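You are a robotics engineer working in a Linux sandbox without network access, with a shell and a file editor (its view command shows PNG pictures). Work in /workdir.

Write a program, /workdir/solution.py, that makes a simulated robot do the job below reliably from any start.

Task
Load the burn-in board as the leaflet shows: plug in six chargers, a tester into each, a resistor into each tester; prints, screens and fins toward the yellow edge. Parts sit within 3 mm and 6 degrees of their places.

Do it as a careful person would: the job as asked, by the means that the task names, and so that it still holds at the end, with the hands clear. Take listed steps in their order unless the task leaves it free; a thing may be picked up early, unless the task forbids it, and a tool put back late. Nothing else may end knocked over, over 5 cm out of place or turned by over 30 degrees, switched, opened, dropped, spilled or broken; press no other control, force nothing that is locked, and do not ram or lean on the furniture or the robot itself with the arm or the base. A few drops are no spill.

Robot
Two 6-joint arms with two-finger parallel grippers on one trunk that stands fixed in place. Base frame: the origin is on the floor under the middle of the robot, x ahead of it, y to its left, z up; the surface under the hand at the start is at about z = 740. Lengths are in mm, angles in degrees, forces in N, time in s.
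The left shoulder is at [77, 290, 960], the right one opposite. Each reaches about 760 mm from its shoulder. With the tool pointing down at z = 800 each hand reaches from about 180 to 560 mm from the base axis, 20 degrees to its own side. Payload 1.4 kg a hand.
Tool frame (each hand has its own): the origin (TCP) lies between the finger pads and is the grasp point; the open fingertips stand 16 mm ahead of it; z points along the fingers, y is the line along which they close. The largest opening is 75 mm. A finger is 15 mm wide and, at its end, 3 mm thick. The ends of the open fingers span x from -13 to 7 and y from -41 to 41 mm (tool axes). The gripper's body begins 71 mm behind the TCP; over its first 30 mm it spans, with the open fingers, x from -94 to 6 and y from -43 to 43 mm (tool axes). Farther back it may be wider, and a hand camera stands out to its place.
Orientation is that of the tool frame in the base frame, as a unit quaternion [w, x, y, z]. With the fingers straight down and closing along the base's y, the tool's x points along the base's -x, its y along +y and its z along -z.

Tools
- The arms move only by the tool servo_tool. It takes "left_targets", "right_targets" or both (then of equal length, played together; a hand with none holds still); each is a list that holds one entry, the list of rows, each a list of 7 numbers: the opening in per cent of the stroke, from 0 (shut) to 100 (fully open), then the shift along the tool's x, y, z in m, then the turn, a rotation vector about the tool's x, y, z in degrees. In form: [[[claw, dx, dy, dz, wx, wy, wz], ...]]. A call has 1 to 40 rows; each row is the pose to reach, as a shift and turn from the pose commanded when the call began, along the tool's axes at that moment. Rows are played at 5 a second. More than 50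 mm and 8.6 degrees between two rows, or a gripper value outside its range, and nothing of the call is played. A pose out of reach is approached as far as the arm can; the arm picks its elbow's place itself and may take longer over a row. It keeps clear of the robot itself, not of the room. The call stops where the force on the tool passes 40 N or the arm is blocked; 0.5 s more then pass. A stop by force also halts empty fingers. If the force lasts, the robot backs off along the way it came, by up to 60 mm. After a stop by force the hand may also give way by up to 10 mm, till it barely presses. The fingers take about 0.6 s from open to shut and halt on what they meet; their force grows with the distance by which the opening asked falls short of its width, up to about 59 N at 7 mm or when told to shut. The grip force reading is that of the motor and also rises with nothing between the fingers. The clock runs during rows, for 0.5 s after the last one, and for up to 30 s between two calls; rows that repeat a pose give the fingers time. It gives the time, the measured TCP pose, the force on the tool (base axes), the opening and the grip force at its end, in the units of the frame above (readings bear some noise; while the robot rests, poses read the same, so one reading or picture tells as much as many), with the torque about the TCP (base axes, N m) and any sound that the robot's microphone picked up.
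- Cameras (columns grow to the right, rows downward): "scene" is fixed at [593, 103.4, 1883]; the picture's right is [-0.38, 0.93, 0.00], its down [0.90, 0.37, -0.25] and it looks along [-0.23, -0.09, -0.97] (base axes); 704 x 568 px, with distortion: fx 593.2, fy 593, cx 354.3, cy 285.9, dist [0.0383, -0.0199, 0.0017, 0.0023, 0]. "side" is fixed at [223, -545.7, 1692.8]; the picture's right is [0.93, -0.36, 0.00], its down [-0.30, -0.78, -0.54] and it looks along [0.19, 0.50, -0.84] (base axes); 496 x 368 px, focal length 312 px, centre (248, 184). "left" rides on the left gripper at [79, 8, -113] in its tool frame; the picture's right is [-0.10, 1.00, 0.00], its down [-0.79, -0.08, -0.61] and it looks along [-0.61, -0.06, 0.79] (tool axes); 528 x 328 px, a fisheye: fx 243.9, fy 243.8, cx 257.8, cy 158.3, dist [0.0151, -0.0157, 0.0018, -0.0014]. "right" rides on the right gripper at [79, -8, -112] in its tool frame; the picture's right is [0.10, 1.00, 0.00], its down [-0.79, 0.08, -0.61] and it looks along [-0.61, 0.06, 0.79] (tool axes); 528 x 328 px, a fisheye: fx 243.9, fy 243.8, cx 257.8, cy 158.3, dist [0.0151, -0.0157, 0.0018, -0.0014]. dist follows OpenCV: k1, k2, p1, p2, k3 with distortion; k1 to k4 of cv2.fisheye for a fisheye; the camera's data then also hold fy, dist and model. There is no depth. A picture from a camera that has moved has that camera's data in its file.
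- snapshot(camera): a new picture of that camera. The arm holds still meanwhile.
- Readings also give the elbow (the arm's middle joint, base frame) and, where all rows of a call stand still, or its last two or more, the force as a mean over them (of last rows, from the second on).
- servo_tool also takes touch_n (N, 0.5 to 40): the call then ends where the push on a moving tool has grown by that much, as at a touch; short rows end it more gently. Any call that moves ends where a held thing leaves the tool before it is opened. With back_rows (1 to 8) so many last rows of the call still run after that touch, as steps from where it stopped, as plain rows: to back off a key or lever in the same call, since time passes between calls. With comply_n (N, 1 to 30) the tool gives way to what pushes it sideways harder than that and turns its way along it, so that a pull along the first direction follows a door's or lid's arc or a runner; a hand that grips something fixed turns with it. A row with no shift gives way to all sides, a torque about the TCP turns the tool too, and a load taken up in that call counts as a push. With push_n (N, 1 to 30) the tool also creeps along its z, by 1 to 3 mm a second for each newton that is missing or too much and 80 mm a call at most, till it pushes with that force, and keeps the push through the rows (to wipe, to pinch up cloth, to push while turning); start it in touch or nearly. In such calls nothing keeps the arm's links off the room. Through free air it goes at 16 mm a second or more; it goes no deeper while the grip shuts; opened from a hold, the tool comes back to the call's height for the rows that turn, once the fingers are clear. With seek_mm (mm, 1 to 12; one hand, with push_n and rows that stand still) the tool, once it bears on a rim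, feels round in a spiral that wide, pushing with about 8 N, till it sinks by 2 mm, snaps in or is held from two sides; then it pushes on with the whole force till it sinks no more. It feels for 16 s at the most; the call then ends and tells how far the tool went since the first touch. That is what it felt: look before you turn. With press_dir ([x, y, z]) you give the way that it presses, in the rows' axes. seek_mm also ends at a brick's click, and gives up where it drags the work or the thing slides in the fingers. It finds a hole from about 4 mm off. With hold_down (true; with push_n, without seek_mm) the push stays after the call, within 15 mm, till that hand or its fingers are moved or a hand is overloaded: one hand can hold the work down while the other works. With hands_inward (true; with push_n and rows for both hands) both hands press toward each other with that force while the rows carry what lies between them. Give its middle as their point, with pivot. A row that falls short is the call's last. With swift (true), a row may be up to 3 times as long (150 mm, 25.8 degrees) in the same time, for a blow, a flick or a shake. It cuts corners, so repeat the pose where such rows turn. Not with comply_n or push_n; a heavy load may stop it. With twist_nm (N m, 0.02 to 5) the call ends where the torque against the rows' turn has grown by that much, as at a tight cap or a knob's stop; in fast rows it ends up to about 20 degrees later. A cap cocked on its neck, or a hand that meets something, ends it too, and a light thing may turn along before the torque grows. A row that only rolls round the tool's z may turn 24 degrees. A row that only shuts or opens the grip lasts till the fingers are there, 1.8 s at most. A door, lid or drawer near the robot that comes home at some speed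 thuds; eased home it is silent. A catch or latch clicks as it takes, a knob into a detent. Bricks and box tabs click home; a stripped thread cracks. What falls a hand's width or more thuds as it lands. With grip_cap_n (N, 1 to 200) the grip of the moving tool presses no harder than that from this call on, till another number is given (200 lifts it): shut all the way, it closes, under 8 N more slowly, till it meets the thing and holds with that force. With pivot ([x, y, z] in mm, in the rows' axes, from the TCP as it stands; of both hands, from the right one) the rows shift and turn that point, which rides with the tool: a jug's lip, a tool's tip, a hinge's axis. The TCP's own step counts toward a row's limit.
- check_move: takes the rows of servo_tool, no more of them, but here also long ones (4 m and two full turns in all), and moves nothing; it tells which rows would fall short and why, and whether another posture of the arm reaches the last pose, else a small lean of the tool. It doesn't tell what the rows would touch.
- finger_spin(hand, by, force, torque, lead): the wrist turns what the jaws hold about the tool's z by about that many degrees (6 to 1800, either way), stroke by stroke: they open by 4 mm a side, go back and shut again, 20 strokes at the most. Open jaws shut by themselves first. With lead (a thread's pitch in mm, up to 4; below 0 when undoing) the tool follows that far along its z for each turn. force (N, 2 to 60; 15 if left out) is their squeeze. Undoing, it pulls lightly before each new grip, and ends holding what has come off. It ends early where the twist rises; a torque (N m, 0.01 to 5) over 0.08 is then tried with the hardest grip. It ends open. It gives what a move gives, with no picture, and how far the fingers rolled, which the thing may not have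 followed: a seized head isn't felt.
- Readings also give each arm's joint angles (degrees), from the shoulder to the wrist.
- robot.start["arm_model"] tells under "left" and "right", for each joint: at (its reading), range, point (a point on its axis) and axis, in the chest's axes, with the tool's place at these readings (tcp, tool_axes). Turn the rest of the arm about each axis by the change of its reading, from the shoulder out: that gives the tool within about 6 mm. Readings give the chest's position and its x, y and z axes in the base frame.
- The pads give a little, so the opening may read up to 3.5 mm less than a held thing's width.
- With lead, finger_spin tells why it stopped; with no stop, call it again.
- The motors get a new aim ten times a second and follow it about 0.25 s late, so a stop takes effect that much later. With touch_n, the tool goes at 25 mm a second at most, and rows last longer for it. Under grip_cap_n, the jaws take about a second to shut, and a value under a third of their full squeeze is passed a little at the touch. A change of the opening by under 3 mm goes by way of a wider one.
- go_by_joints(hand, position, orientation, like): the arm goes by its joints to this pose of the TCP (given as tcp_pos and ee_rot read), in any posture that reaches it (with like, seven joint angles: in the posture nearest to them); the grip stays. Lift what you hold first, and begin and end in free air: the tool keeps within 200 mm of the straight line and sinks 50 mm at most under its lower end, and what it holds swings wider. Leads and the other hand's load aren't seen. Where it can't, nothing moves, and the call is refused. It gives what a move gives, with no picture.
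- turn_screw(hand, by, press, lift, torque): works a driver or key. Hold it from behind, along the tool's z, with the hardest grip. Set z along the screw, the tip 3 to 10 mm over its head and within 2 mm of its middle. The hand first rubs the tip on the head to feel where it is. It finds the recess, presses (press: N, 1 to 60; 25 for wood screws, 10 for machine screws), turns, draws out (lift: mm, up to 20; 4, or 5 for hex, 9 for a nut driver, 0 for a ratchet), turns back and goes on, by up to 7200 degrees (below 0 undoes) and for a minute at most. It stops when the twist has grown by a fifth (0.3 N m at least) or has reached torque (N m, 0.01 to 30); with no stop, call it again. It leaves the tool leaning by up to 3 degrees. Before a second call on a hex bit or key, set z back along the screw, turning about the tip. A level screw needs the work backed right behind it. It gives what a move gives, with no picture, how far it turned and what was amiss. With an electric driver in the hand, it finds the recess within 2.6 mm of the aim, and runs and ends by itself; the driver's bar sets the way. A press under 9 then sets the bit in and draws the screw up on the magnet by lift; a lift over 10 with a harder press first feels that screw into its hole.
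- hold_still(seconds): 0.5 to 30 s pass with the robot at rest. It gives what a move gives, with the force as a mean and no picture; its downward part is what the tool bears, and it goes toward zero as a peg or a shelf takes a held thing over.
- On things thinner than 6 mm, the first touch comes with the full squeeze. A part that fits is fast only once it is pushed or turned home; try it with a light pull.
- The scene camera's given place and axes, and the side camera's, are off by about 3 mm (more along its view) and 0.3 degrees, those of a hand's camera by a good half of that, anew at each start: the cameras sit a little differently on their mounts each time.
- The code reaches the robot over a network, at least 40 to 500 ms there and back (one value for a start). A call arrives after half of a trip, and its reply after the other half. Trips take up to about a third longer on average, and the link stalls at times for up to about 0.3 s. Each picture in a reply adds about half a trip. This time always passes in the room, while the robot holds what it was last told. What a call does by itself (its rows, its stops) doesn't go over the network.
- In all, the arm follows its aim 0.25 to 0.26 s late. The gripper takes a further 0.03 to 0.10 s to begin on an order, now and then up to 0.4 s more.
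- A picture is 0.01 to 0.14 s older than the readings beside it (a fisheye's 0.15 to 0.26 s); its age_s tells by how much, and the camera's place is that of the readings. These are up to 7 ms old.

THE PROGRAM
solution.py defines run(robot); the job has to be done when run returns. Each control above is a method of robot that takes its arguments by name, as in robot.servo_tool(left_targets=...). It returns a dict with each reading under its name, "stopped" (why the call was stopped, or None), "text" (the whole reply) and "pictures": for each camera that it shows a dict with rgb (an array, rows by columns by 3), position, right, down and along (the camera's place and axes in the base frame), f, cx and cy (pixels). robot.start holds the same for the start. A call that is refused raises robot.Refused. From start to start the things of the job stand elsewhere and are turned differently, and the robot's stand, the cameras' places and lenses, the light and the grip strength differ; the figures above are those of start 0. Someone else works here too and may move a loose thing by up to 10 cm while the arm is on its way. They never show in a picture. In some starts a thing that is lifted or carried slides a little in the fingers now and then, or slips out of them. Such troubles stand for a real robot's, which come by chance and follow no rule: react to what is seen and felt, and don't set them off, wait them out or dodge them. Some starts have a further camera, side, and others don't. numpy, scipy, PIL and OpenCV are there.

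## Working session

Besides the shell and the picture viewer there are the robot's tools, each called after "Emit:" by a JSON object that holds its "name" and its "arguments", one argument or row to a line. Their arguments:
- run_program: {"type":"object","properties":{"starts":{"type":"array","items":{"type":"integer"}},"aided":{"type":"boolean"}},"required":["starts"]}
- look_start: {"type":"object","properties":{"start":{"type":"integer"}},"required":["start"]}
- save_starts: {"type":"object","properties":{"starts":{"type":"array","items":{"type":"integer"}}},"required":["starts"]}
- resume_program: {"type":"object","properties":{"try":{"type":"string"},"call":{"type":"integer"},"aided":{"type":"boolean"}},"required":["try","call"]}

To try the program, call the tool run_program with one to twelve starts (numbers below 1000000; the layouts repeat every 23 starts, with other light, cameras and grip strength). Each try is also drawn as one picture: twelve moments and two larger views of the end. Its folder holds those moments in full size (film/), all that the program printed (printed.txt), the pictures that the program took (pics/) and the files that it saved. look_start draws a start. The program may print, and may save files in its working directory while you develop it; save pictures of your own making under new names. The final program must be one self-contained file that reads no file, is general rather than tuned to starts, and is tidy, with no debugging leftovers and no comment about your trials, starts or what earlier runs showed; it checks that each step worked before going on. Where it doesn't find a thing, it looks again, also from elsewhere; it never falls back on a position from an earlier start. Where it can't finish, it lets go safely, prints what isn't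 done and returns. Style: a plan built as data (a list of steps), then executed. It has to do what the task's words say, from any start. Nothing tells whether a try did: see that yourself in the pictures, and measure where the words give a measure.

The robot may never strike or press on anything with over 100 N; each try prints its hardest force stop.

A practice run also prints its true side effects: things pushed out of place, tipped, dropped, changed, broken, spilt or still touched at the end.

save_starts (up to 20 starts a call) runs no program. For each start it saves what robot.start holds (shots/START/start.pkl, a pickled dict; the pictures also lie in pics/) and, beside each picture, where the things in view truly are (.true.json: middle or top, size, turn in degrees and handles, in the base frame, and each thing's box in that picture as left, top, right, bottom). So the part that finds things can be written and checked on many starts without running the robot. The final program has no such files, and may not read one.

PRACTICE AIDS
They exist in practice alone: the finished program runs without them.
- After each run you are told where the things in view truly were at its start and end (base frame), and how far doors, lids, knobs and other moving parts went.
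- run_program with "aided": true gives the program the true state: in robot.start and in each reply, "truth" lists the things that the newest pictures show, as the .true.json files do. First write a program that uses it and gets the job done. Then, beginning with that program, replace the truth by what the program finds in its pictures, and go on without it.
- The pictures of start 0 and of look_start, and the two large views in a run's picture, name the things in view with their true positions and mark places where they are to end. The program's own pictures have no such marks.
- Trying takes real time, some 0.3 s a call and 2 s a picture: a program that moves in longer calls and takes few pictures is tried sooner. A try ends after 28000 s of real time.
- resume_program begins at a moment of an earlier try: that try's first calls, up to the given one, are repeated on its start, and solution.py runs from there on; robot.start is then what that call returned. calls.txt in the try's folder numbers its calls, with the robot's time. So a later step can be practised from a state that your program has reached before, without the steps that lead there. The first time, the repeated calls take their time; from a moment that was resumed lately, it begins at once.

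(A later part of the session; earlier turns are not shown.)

```bash
cd /workdir && ls && wc -l dev/*.py && cat dev/mk.sh && cat dev/ed.py
```

```text
dev
old
pics
runs
shots
show.py
solution.py
start0
tmp
   508 dev/arm.py
    39 dev/ba.py
    67 dev/base.py
     9 dev/c.py
    13 dev/c2.py
    21 dev/c3.py
    20 dev/cases.py
    11 dev/chk.py
    38 dev/d1.py
    12 dev/d2.py
     9 dev/d3.py
    16 dev/e1.py
    20 dev/e2.py
    28 dev/e3.py
    11 dev/e4.py
    17 dev/e5.py
    13 dev/e6.py
    14 dev/e7.py
    21 dev/e8.py
    11 dev/e9.py
     5 dev/ed.py
   117 dev/exp.py
    12 dev/f1.py
    17 dev/f10.py
    24 dev/f2.py
    10 dev/f3.py
    21 dev/f4.py
    16 dev/f5.py
    14 dev/f6.py
     9 dev/f7.py
    16 dev/f8.py
     8 dev/f9.py
     2 dev/full.py
    15 dev/g1.py
    17 dev/g2.py
    41 dev/g3.py
    33 dev/g4.py
    11 dev/g5.py
    90 dev/geo.py
   548 dev/job.py
    32 dev/k1.py
    26 dev/k2.py
     9 dev/k3.py
    40 dev/kin.py
    15 dev/lib.py
    16 dev/m.py
    14 dev/m2.py
    36 dev/p1.py
     9 dev/plot.py
    20 dev/pr.py
    10 dev/r1.py
    16 dev/s1.py
    21 dev/s2.py
    51 dev/sb.py
    24 dev/sb0.py
    29 dev/sl.py
     6 dev/smoke.py
    20 dev/stat.py
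    19 dev/su.py
     8 dev/t1.py
    25 dev/t2.py
    13 dev/t3.py
    15 dev/v.py
   497 dev/vis.py
     8 dev/w1.py
    21 dev/w2.py
     9 dev/w3.py
    10 dev/w4.py
    10 dev/w5.py
    17 dev/w6.py
    12 dev/w7.py
    11 dev/w8.py
  2993 total
cd /workdir; cat dev/base.py dev/kin.py dev/vis.py dev/geo.py dev/arm.py dev/job.py dev/exp.py dev/$1.py > solution.py; python3 dev/chk.py solution.py
A='dev/arm.py'; J='dev/job.py'; V='dev/vis.py'; G='dev/geo.py'; B='dev/base.py'; XP='dev/exp.py'
def sub(f,a,b,n=1):
    s=open(f).read(); assert s.count(a)>=1,(f,a)
    if n==1: assert s.count(a)==1,(f,a,s.count(a))
    open(f,'w').write(s.replace(a,b))
```

```bash
cd /workdir && cat dev/base.py dev/kin.py
```

```text
"""Load the burn-in board: six chargers, a tester into each charger, a resistor into each tester.

The scene camera finds the board and the three trays (the stations). The arms' readings are too coarse for plugs, so
at every stage the hand's camera fits a model of the station, and of the part in the fingers, to its picture.
Poses are 4 x 4 matrices; lengths are in mm, angles in degrees and forces in N. In the frame of a part or a station,
z is up and the front (print, screen, fins, yellow edge) faces -x; a part's origin is where its plug leaves its body.
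"""
from contextlib import contextmanager, suppress
from dataclasses import dataclass, replace
from functools import cache
from itertools import product

import cv2
import numpy as np
from numpy.linalg import inv, norm
from scipy.spatial import ConvexHull
from scipy.spatial.transform import Rotation


# ---------------------------------------------------------------- poses

X, Y, Z = np.eye(3)
DOWN = np.diag([-1.0, 1.0, -1.0])


def rot(v):
    return Rotation.from_rotvec(np.radians(v)).as_matrix()


def pose(p=(0, 0, 0), R=np.eye(3)):
    T = np.eye(4)
    T[:3, :3], T[:3, 3] = R, p
    return T


def up(height):
    return pose(height * Z)


def twist(v):
    """The pose for six numbers: a shift and a rotation vector."""
    return pose(v[:3], rot(v[3:]))


def untwist(T):
    return np.r_[T[:3, 3], np.degrees(Rotation.from_matrix(T[:3, :3]).as_rotvec())]


def adjoint(T):
    """Carries a small twist from the frame T to the frame in which T is given."""
    R = T[:3, :3]
    return np.block([[R, np.radians(np.cross(np.eye(3), T[:3, 3]) @ R)], [np.zeros((3, 3)), R]])


def apply(T, P):
    return np.asarray(P, float) @ T[:3, :3].T + T[:3, 3]


def unit(v):
    return v / np.maximum(norm(v, axis=-1, keepdims=True), 1e-9)


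def between(A, B, step, turn):
    """Poses along the straight way from A to B, the last being B."""
    v = untwist(inv(A) @ B)
    n = int(max(1, np.ceil(norm(v[:3]) / step), np.ceil(norm(v[3:]) / turn)))
    return [A @ twist(v * k / n) for k in range(1, n + 1)]


# ---------------------------------------------------------------- the arms' geometry

SIDE = {'left': 1.0, 'right': -1.0}
JOINT_AXES = np.array([Z, Y, Y, Y, Z, X])
JOINT_POINTS = np.array([[0, 0, 0], [20, 0, 0], [20, 0, 264], [265, 0, 324], [339, 0, 324], [339, 0, 324]], float)
JOINT_MIN, JOINT_MAX = np.array([-140, -85, -72, -87, -87, -117.0]), np.array([140, 115, 84, 87, 87, 117.0])
TOOL_AT_ZERO = pose([505.3, 0, 280], rot(90 * Y))


def shoulder(hand):
    return np.array([60, 300 * SIDE[hand], 960])


def forward(hand, q):
    """The tool's pose at these joint angles, and how it shifts and turns with each joint (per radian)."""
    T, axes, points = pose(shoulder(hand)), [], []
    for axis, point, angle in zip(JOINT_AXES, JOINT_POINTS, q):
        axes.append(T[:3, :3] @ axis)
        points.append(apply(T, point))
        R = rot(axis * angle)
        T = T @ pose(point - R @ point, R)
    T = T @ TOOL_AT_ZERO
    return T, np.hstack([np.cross(axes, T[:3, 3] - points), axes]).T


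def inverse(hand, T):
    """The joint angles for one pose of the tool, or for many; out of reach, the arm is stretched toward it."""
    wrist = T @ inv(TOOL_AT_ZERO) @ pose(JOINT_POINTS[5])
    x, y, z = (wrist[..., :3, 3] - shoulder(hand)).T
    base = np.arctan2(y, x)
    turn = rot(np.multiply.outer(-np.degrees(base), Z)) @ wrist[..., :3, :3]
    pitch, yaw, roll = Rotation.from_matrix(turn).as_euler('YZX').T
    out, rise = np.hypot(x, y) - 20 - 74 * np.cos(pitch), z + 74 * np.sin(pitch)
    upper, fore = 264, np.hypot(245, 60)
    span = np.clip(np.hypot(out, rise), upper - fore + 1, upper + fore - 0.01)
    lift = np.arctan2(out, rise) - np.arccos((upper ** 2 + span ** 2 - fore ** 2) / (2 * upper * span))
    elbow = np.pi - np.arccos((upper ** 2 + fore ** 2 - span ** 2) / (2 * upper * fore)) - np.arctan2(245, 60)
    return np.degrees([base, lift, elbow, pitch - lift - elbow, yaw, roll]).T
```

```bash
cd /workdir && cat dev/arm.py
```

```text
# ---------------------------------------------------------------- what is known of the table

PLAY = np.array([0.4, 0.4, 0.1, 0.7, 1.0, 2.0])     # of a part in its seat
CREEP = np.array([0.4, 0.2, 0.4, 0.5, 1.0, 0.5])    # of a part that is held firmly
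SLIDE = np.array([5, 0.5, 5, 1, 10, 2.0])           # of a part that slides in the fingers
SHOVE = np.array([5, 5, 3, 2, 2, 6.0])              # of a loose part between two pictures


class Trouble(Exception):
    """A step cannot go on as planned."""


class Lost(Trouble):
    """A station, or some of its parts, are not where they were."""

    def __init__(self, station, *parts):
        super().__init__(f'a {parts[0].kind} is not where it was' if parts else f'the camera does not find the {station}')
        self.station, self.parts = station, parts


@dataclass(eq=False)
class Place:
    """Where a part rests: in a slot of a station, or loose on the mat, whose frame is the board's."""

    station: str
    pose: np.ndarray
    slot: int = None
    home: bool = False    # pressed in where it belongs


def seat(kind, station, slot, home=False):
    return Place(station, pose([*SLOTS[station][slot], KINDS[kind].levels[station]]), slot, home)


class Part:
    def __init__(self, kind, slot):
        self.kind, self.spec, self.shape = kind, KINDS[kind], SHAPES[kind]
        self.middle, self.tip = self.spec.size[2] / 2 * Z, -self.spec.plug * Z
        self.put(seat(kind, self.spec.tray, slot))

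    def put(self, place, lost_at=None):
        """With no place, the part is held, or it went astray at the given point."""
        self.place, self.station, self.home = place, place and place.station, bool(place and place.home)
        self.last_place, self.lost_at = place or self.last_place, lost_at
        self.missed, self.searches = False, 0
        self.play, self.spread = np.zeros(6), PLAY
        if (self.kind, self.station) == ('resistor', 'board'):
            self.spread = PLAY * [2.5, 2, 1, 1.4, 1.4, 1]

    @property
    def pose(self):
        return self.place.pose @ twist(self.play)

    @property
    def stances(self):
        """The poses in which it rests on level ground, with its middle over the origin: on any side but its plug."""
        hull = ConvexHull(self.shape.corners - self.middle).equations
        faces = [hull[(hull[:, :3] @ side / -hull[:, 3]).argmax()] for side in (X, -X, Y, -Y, Z)]
        return [pose(-face[3] * Z, Rotation.align_vectors(-Z, face[:3])[0].as_matrix()) @ pose(-self.middle) for face in faces]


class World:
    def __init__(self):
        self.stations = {}
        self.parts = [Part(kind, slot) for kind in KINDS for slot in range(6)]

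    def on(self, station, slot=None):
        return [part for part in self.parts if part.station == station and slot in (None, part.place.slot)]

    def waiting(self, kind):
        return [part for part in self.parts if part.kind == kind and part.station in SLOTS and not part.home]

    def lacking(self, socket):
        """The kinds of part that a socket still needs, from the lowest up."""
        return [kind for kind in KINDS if not any(part.home and part.kind == kind for part in self.on('board', socket))]

    def items(self, station, but=None):
        parts = [(part.shape, part.pose) for part in self.on(station) if part is not but]
        return parts if station == MAT else [(SHAPES[station], np.eye(4))] + parts

    def everything(self):
        frames = {**self.stations, MAT: self.stations['board']}
        return [item for station, frame in frames.items() for item in moved(frame, self.items(station))]

    def free_seats(self, part):
        return [seat(part.kind, station, slot) for station in dict.fromkeys([part.spec.shelf, part.spec.tray])
                for slot in range(6) if not self.on(station, slot)]


class Calibration:
    """Learns from the hand's pictures how an arm's true pose differs from its readings (a Kalman filter).

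    It holds each joint's error as a linear function of all joints, a further error near the present posture,
    the tool's error, and how each station is shifted from where the scene camera saw it.
    """

    JOINTS, LOCAL, TOOL = slice(0, 42), slice(42, 48), slice(48, 54)
    STATIONS = {name: slice(54 + 6 * k, 60 + 6 * k) for k, name in enumerate(SLOTS)}
    JOINT_SPREAD = np.outer([1.5, 3, 5, 5, 4, 6], [1] + [0.12] * 6).ravel()
    LOCAL_SPREAD = np.array([0.3, 0.3, 0.4, 0.5, 0.5, 0.5])
    STATION_SPREAD = np.array([6, 6, 0.5, 0.05, 0.05, 1.5])
    NOISE = np.diag([0.01] * 3 + [0.005] * 3)

    def __init__(self, hand):
        self.hand, self.middle = hand, np.array([-15 * SIDE[hand], 35, 0, 25, 0, 0])
        spread = np.r_[self.JOINT_SPREAD, self.LOCAL_SPREAD, 2, 2, 2, 1, 1, 1, np.tile(self.STATION_SPREAD, len(SLOTS))]
        self.x, self.cov, self.last = np.zeros(len(spread)), np.diag(spread ** 2), self.middle

    def terms(self, q):
        return np.insert((q - self.middle) / 30, 0, 1, axis=-1)

    def memory(self, q):
        return np.exp(-norm(q - self.last, axis=-1, keepdims=True) / 40)

    def offsets(self, q):
        return self.terms(q) @ self.x[self.JOINTS].reshape(6, 7).T + self.memory(q) * self.x[self.LOCAL]

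    def tool(self, q):
        return forward(self.hand, q + self.offsets(q))[0] @ twist(self.x[self.TOOL])

    def joints(self, T):
        q = true = inverse(self.hand, T @ inv(twist(self.x[self.TOOL])))
        for _ in range(4):
            q = true - self.offsets(q)
        return q

    def shift(self, station):
        return twist(self.x[self.STATIONS[station]])

    def forget(self, station):
        k = self.STATIONS[station]
        self.x[k] = self.cov[k] = self.cov[:, k] = 0
        self.cov[k, k] = np.diag(self.STATION_SPREAD ** 2)

    def loosen(self, station, spread):
        """Allow that a tray has been moved; the board is bolted down."""
        if station != 'board':
            k = self.STATIONS[station]
            self.cov[k, k] += np.diag(spread) ** 2

    def slopes(self, q, station, frame):
        T, J = forward(self.hand, q + self.offsets(q))
        J = np.vstack([np.radians(T[:3, :3].T @ J[:3]), T[:3, :3].T @ J[3:]])
        H = np.zeros((6, len(self.x)))
        H[:, self.JOINTS], H[:, self.LOCAL], H[:, self.TOOL] = np.kron(J, self.terms(q)), J, np.eye(6)
        H[:, self.STATIONS[station]] = -adjoint(inv(self.tool(q)) @ frame)
        return H

    def arrive(self, q, station, frame):
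        """Pass on to a new posture, and tell how unsure the tool's pose in the station is there."""
        self.loosen(station, self.STATION_SPREAD / 10)
        keep = np.ones(len(self.x))
        keep[self.LOCAL] = kept = self.memory(q)
        self.x, self.cov, self.last = keep * self.x, np.outer(keep, keep) * self.cov, q
        self.cov[self.LOCAL, self.LOCAL] += np.diag(self.LOCAL_SPREAD ** 2) * (1.3 - kept ** 2)
        H = self.slopes(q, station, frame)
        return np.sqrt(np.diag(H @ self.cov @ H.T))

    def learn(self, q, station, frame, seen, cov):
        H, news, noise = self.slopes(q, station, frame), untwist(inv(self.tool(q)) @ frame @ seen), cov + self.NOISE
        if news @ inv(H @ self.cov @ H.T + noise) @ news > 40:
            TRACE('surprise', station, news)
            self.loosen(station, [30, 30, 0, 0, 0, 15])
        gain = self.cov @ H.T @ inv(H @ self.cov @ H.T + noise)
        self.x, self.cov = self.x + gain @ news, self.cov - gain @ H @ self.cov
        self.cov = (self.cov + self.cov.T) / 2


# ---------------------------------------------------------------- one arm

class Arm:
    """Moves an arm to true poses, although its joints are soft and stick: each joint is given an aim of its own."""

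    STIFFNESS = np.array([80, 80, 80, 18, 18, 18])    # N m per radian
    SAG = np.array([0, -0.2, -0.2, 0, 0, 0])
    BASE, SHOULDER = np.eye(6)[:2]

    def __init__(self, robot, hand):
        self.robot, self.hand, self.other = robot, hand, None
        self.opening, self.snapped = 75.0, False
        self.take(robot.start)
        self.aim, self.aim_known = self.motors, False
        self.mount = self.given_mount = inv(self.reading) @ Picture(robot.start['pictures'][hand]).pose
        self.calibration = Calibration(hand)
        self.breakaway = np.full((2, 2), 2.0)    # the lead that frees each of two wrist joints, either way
        self.held = self.held_width = None

    def take(self, reply):
        turn = Rotation.from_quat(np.roll(reply[self.hand + '_ee_rot'], -1))
        self.reading = pose(reply[self.hand + '_tcp_pos'], turn.as_matrix())
        self.width = reply[self.hand + '_grip_width']
        self.snapped |= 'snap' in str(reply.get('heard'))
        TRACE('heard', self, reply)
        return reply

    @property
    def motors(self):
        return inverse(self.hand, self.reading)

    @property
    def q(self):
        """The links' angles: the motors', less the play and the give of the gears."""
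        q = self.motors
        lead = self.aim - q
        return q - self.BASE * (0.13 * np.tanh(lead[0] / 0.1) + 0.12 * lead[0]) - self.SHOULDER * 0.07 * lead[1]

    @property
    def slack(self):
        """The aim at which no joint is strained and the base joint rests against one side of its play."""
        q = self.q
        return q + self.BASE * np.copysign(0.42, self.aim[0] - q[0])

    @property
    def tool(self):
        return self.calibration.tool(self.q)

    def levers(self, point):
        """How far a point of the tool goes for a degree of each joint."""
        J = forward(self.hand, self.q + self.calibration.offsets(self.q))[1]
        return np.radians(J[:3] + np.cross(J[3:].T, self.tool[:3, :3] @ point).T)

    def strain(self, T):
        """How near a pose is to the ends of the arm's reach and joints: 0 is easy, over 1 is too near."""
        q = self.calibration.joints(T)
        elbow = (q + self.calibration.offsets(q).clip(None, 0))[..., 2]
        spare = np.minimum(np.delete(q - JOINT_MIN, 2, axis=-1).min(-1), (JOINT_MAX - q).min(-1))
        room = norm((T @ self.mount)[..., :2, 3] - shoulder(self.hand)[:2], axis=-1)
        return np.max([((-25 - elbow) / 35) ** 3, 1.25 - spare / 20, (170 - room) / 45], 0).clip(0)

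    @staticmethod
    def friction(q):
        """How far each joint trails its aim."""
        return np.array([0.6, 0.6 + 0.025 * max(q[1], 0), 1.0, 1.3, 1.2, 0.7])

    def lose_load(self):
        part, self.held = self.held, None
        part.put(None, self.tool[:3, 3])
        return part

    def check_grip(self):
        if self.held and self.width < self.held_width / 2:
            raise Trouble(f'the {self.lose_load().kind} has slipped out')

    def jump(self, q):
        """Command joint angles outright; this also settles what the command is after a stop."""
        T = forward(self.hand, q)[0]
        turn = np.roll(Rotation.from_matrix(T[:3, :3]).as_quat(), 1)
        try:
            reply = self.take(self.robot.go_by_joints(hand=self.hand, position=T[:3, 3].tolist(), orientation=turn.tolist()))
        except self.robot.Refused:
            TRACE('REFUSED')
            return
        self.aim, self.aim_known = (self.motors, False) if reply['stopped'] else (q, True)

    def play(self, aims):
        """Play joint aims as rows; tell whether all were reached."""
        if not self.aim_known:
            self.jump(self.aim)
        aims, path = np.clip(aims, JOINT_MIN, JOINT_MAX), [forward(self.hand, self.aim)[0]]
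        for q in aims:
            path += between(path[-1], forward(self.hand, q)[0], 45, 7.5)
        for first in range(1, len(path), 40):
            shifts = [untwist(inv(path[first - 1]) @ T) / np.repeat([1000, 1], 3) for T in path[first:first + 40]]
            rows = [[float(self.opening / 0.75), *shift.tolist()] for shift in shifts]
            reply = self.take(self.robot.servo_tool(**{self.hand + '_targets': [rows]}))
            if reply['stopped'] or 'out of reach' in reply['text']:
                TRACE('STOP', reply['stopped'] or reply['text'].split('out of reach')[1][:130])
                reply = self.robot.hold_still(seconds=0.8)
                for arm in (self, self.other):
                    arm.take(reply)
                    arm.aim, arm.aim_known = arm.motors, False
                self.check_grip()
                return False
        self.aim = aims[-1]
        return True

    def move(self, *goals, step=35):
        """Go straight through true poses, each joint's aim leading by as much as its friction holds it back."""
        T, last, aims = self.tool, self.q, []
        lean = np.sign(self.aim[0] - last[0])
        for goal in goals:
            way = between(T, goal, step, 5)
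            for T in way:
                q = self.calibration.joints(T)
                sense = np.clip((q - last) * len(way) / 0.3, -1, 1)
                lean = np.sign(sense[0]) if abs(sense[0]) > 0.3 else lean
                sense[0] = lean * max(abs(sense[0]), 0.7)
                aims += list(np.linspace(last, q, 2 + int(abs(q - last).max() / 8))[1:] + self.SAG + self.friction(q) * sense)
                last = q
        return self.play(aims + aims[-1:] * 2)

    def crossing(self, start, goal):
        """Poses on the line between two, turned the way that keeps the wrist within its range."""
        ends = self.calibration.joints(start), self.calibration.joints(goal)
        n = 2 + int(abs(ends[1] - ends[0])[3:].max() / 45)
        points, postures = np.linspace(start[:3, 3], goal[:3, 3], n), np.linspace(*ends, n)
        return [start] + [pose(p, self.calibration.tool(q)[:3, :3]) for p, q in zip(points, postures)][1:-1] + [goal]

    def reach(self, goal, step=10):
        """Go up or down to a pose, stopping rather short of it, and make up the height with the shoulder."""
        sense = np.sign(goal[2, 3] - self.tool[2, 3])
        self.move(up(2 - 2 * sense) @ goal, step=step)
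        for _ in range(3):
            short = goal[2, 3] - self.tool[2, 3]
            if short * sense < 2.5 + sense:
                break
            self.play([self.aim + self.SHOULDER * np.clip(short, -8, 15) / self.levers(np.zeros(3))[2, 1]] * 2)

    def nudge(self, point, target, way, tolerance, pulses=8):
        """Pulse the wrist until a point of the tool lies on the line through the target along the given way."""
        flat = np.c_[np.eye(2), -way[:2] / way[2]]
        for _ in range(pulses):
            miss = flat @ (target - apply(self.tool, point))
            if norm(miss) < tolerance:
                break
            levers, slack = flat @ self.levers(point)[:, 3:5], self.slack
            wanted = np.clip(inv(levers) @ miss, -2, 2)
            wanted *= abs(wanted) * norm(levers, axis=0) > 0.6 * tolerance
            case = [0, 1], (wanted > 0).astype(int)
            pulse = np.sign(wanted) * self.breakaway[case] + 1.1 * wanted + 0.5 * np.tanh(wanted / 0.6)
            self.play([slack + np.r_[0, 0, 0, turn, 0] for turn in (pulse, wanted, wanted)])
            got = inv(levers) @ (miss - flat @ (target - apply(self.tool, point)))
            short = (wanted - got) * np.sign(wanted) / (abs(wanted) + abs(got) + 0.1)
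            self.breakaway[case] = np.clip(self.breakaway[case] + 0.4 * short, 1.2, 3.2)

    def bearing(self, point, force):
        """How far the joints' aims must lead for a point of the tool to bear down with this force."""
        return np.degrees(np.degrees(-self.levers(point)[2]) * force / 1000 / self.STIFFNESS)

    def land(self, point, sink):
        """Lower a point of the tool by about so many mm with the shoulder alone, and bear down lightly."""
        q = self.slack
        lowered = self.SHOULDER * (self.friction(q)[1] - sink / self.levers(point)[2, 1])
        self.play([q + lowered * k for k in (0.7, 0.85, 1, 1.1)]
                  + [q + lowered + self.bearing(point, force) for force in (3, 4.2, 5, 5)])

    def press(self, point, force):
        """Bear down for a second, and ease off."""
        self.play([self.slack + self.bearing(point, force * k) for k in (0.6, 0.85, 1, 1, 1, 1, 1, 1, 0.05, 0.05)])

    def relax(self):
        self.play([self.slack])

    def fingers(self, opening):
        self.opening = min(opening, 75)
        self.play([self.slack] * 4)


class Hand(Arm):
    """An arm with its camera, which tells where the tool is among the things and how a part lies in the fingers."""

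    def __init__(self, robot, hand, world):
        super().__init__(robot, hand)
        self.world = world
        self.grip = self.load = None    # the held part's pose in the tool: as it came to lie, and as last seen
        self.skin = self.last_picture = None

    def frame(self, station):
        station = 'board' if station == MAT else station
        return self.world.stations[station] @ self.calibration.shift(station)

    def where(self, thing):
        """The pose of a part or a place, as this arm reckons it."""
        return self.frame(thing.station) @ thing.pose

    def things(self, first=MAT, but=None):
        """All that stands on the table, beginning with one station."""
        return [item for station in dict.fromkeys([first, *self.world.stations, MAT])
                for item in moved(self.frame(station), self.world.items(station, but))]

    def scene(self, first, tool):
        """All that the camera may see with the tool at this pose: the gripper, its load, one station, the rest."""
        own = [(gripper(self.width), np.eye(4))] + ([(self.held.shape, self.load)] if self.held else [])
        return moved(inv(self.mount), own + moved(inv(tool), self.things(first)))

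    def picture(self):
        """A picture taken after the arm has come to rest."""
        for _ in range(3):
            pic, before = Picture(self.robot.snapshot(camera=self.hand)['pictures'][self.hand]), self.reading
            self.reading = pic.pose @ inv(self.given_mount)
            if norm((self.reading - before)[:3, 3]) < 1.5:
                break
        return pic

    def find_fingers(self):
        """Learn from the fingers' edges how the camera sits on its mount."""
        T = inv(self.mount)
        spread = [1.5, 1.5, 2.5, 0.2, 0.2, 0.2]
        fit, T = fit_item(self.picture(), [(gripper(self.width), T)], 0, np.eye(4), T, spread, (6, 4, 2))
        TRACE('fingers', fit.x.round(1), round(fit.share, 2))
        if fit.share > 0.5:
            self.mount = inv(T)

    def fit_station(self, pic, station, tool, wanted):
        """Fit the tool's pose in a station: first with its parts as last seen, then with each part free in its seat."""
        parts = self.world.on(station)
        plays = np.ravel([part.play for part in parts])

        def place(x):
            blocks = (x if len(x) > 6 else np.r_[x, plays]).reshape(-1, 6)
            T, placed = inv(tool @ twist(blocks[0])), []
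            for k, local in enumerate([np.eye(4)] + [part.place.pose @ twist(b) for part, b in zip(parts, blocks[1:])]):
                slopes = np.eye(6, len(x), 6 * k)
                slopes[:, :6] = -adjoint(inv(T @ local))
                placed.append((inv(self.mount) @ T @ local, slopes))
            return placed

        items, spread = self.scene(station, self.frame(station) @ tool), [8, 8, 8, 3, 3, 3]
        rigid = fit_edges(pic, items, wanted, place, spread, (6, 3))
        spread = np.concatenate([spread] + [part.spread for part in parts])
        return fit_edges(pic, items, wanted, place, spread, (2.5, 1.5), np.r_[rigid.x, plays])

    def locate(self, pic, station, widenings=(0, 1, 3, 6), least=0):
        """Learn where the tool is in a station, searching ever more widely; return the parts that don't show."""
        q, frame, parts = self.q, self.frame(station), self.world.on(station)
        doubt = self.calibration.arrive(q, station, frame)
        expected, best = inv(frame) @ self.tool, None
        wanted = np.arange(1 + len(parts)) + (2 if self.held else 1)
        for widen in widenings:
            tool, wide = expected, (min(doubt[:3].max(), 10) + 2 * widen, min(doubt[3:].max(), 4) + widen / 2)
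            for spread in (wide, (3, 1.5)) if widen else ():
                items = self.scene(station, frame @ tool)
                tool = tool @ inv(fit_colours(pic, items, wanted, inv(self.mount), np.repeat(spread, 3)))
            fit = self.fit_station(pic, station, tool, wanted)
            TRACE('look', self, pic, station, tool, fit, widen)
            tool = tool @ twist(fit.x[:6])
            likely = (abs(untwist(inv(expected) @ tool)) < 3 * doubt + np.repeat([14, 6], 3)).all()
            if likely and fit.share > 0.55 and fit.worth > (best.worth if best else least):
                best, seen = fit, tool
                missing = [part for part, good, count in zip(parts, fit.good[1:], fit.count[1:])
                           if count > 25 and good < 0.3 * count]
                enough = 0.8 if doubt.max() > 5 and not widen else 0.68
                if fit.good[0] >= 0.6 * fit.count[0] and fit.share > enough and (widen or not missing):
                    break
        if not best:
            raise Lost(station)
        self.calibration.learn(q, station, frame, seen, best.cov[:6, :6])
        for part, play in zip(parts, best.x[6:].reshape(-1, 6)):
            if part not in missing:
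                part.play = play
        return missing

    def take_bearings(self, pic):
        """Away from the stations, learn where the tool is from those that show well."""
        for station in self.world.stations:
            edges = apply(inv(self.tool @ self.mount) @ self.frame(station), SHAPES[station].edges['point'])
            if pic.shows(edges).mean() > 0.5:
                with suppress(Lost):
                    self.locate(pic, station, (0, 1), 25)

    def view(self):
        """A new picture, posed as this arm reckons, and all that should show in it."""
        pic = self.picture()
        self.take_bearings(pic)
        pic.pose = self.tool @ self.mount
        return pic, self.scene(MAT, self.tool)

    def take_up(self, part):
        """The fingers have shut on a part: note from the last picture how it lies in them."""
        self.grip = self.load = inv(self.tool) @ self.where(part)
        self.held, self.held_width = part, self.width
        part.put(None)
        self.skin = Skin(self.last_picture, self.scene(MAT, self.tool), 1)

    def track_load(self, pic):
        """Find the held part anew, since it may have slid in the fingers."""
        items, frame = self.scene(MAT, self.tool), inv(self.mount)
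        fit, load = fit_item(pic, items, 1, frame, self.grip, CREEP, (1.5, 1.5))
        if fit.share < 0.72 or (abs(fit.x) > 1.5 * CREEP).any():
            by_skin = self.skin.find(pic, frame, self.load, 2 * SLIDE)
            for start, spread in ((by_skin, SLIDE * [0.4, 1, 0.4, 1, 0.4, 1]), (self.load, SLIDE)):
                slid, grip = fit_item(pic, items, 1, frame, start, spread, (2.5, 2, 1.5))
                TRACE('slid?', round(fit.share, 2), round(slid.share, 2), untwist(grip @ inv(self.load)))
                if slid.share > fit.share + 0.05:
                    fit, load, self.grip = slid, grip, grip
        TRACE('load', fit)
        if fit.share < 0.35:
            raise Trouble(f'the {self.held.kind} does not show between the fingers')
        self.load = load

    def track_loose(self, pic, part):
        """Find a loose part anew, and tell whether it is there."""
        frame = pose(apply(self.where(part), part.middle))
        local, items = inv(frame) @ self.where(part), self.scene(MAT, self.tool)
        seen_from = inv(self.tool @ self.mount) @ frame
        items.insert(1, items.pop(1 + self.world.on(MAT).index(part)))
        starts = local, fit_colours(pic, items, [1], seen_from, SHOVE) @ local
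        fit, local = max((fit_item(pic, items, 1, seen_from, start, SHOVE, (4, 2.5, 1.5)) for start in starts),
                         key=lambda found: found[0].worth)
        TRACE('loose', self, pic, part, fit, frame @ local)
        if fit.share > 0.35:
            part.put(Place(MAT, inv(self.frame(MAT)) @ frame @ local))
        return fit.share > 0.35

    def look(self, station, part=None):
        """Learn from a new picture where the tool, its load and a part to be picked are; return the parts that don't show."""
        self.check_grip()
        pic = self.last_picture = self.picture()
        if station == MAT:
            self.take_bearings(pic)
            missing = [part] if part and not self.track_loose(pic, part) else []
        else:
            missing = self.locate(pic, station)
        if self.held:
            self.track_load(pic)
        return missing
```

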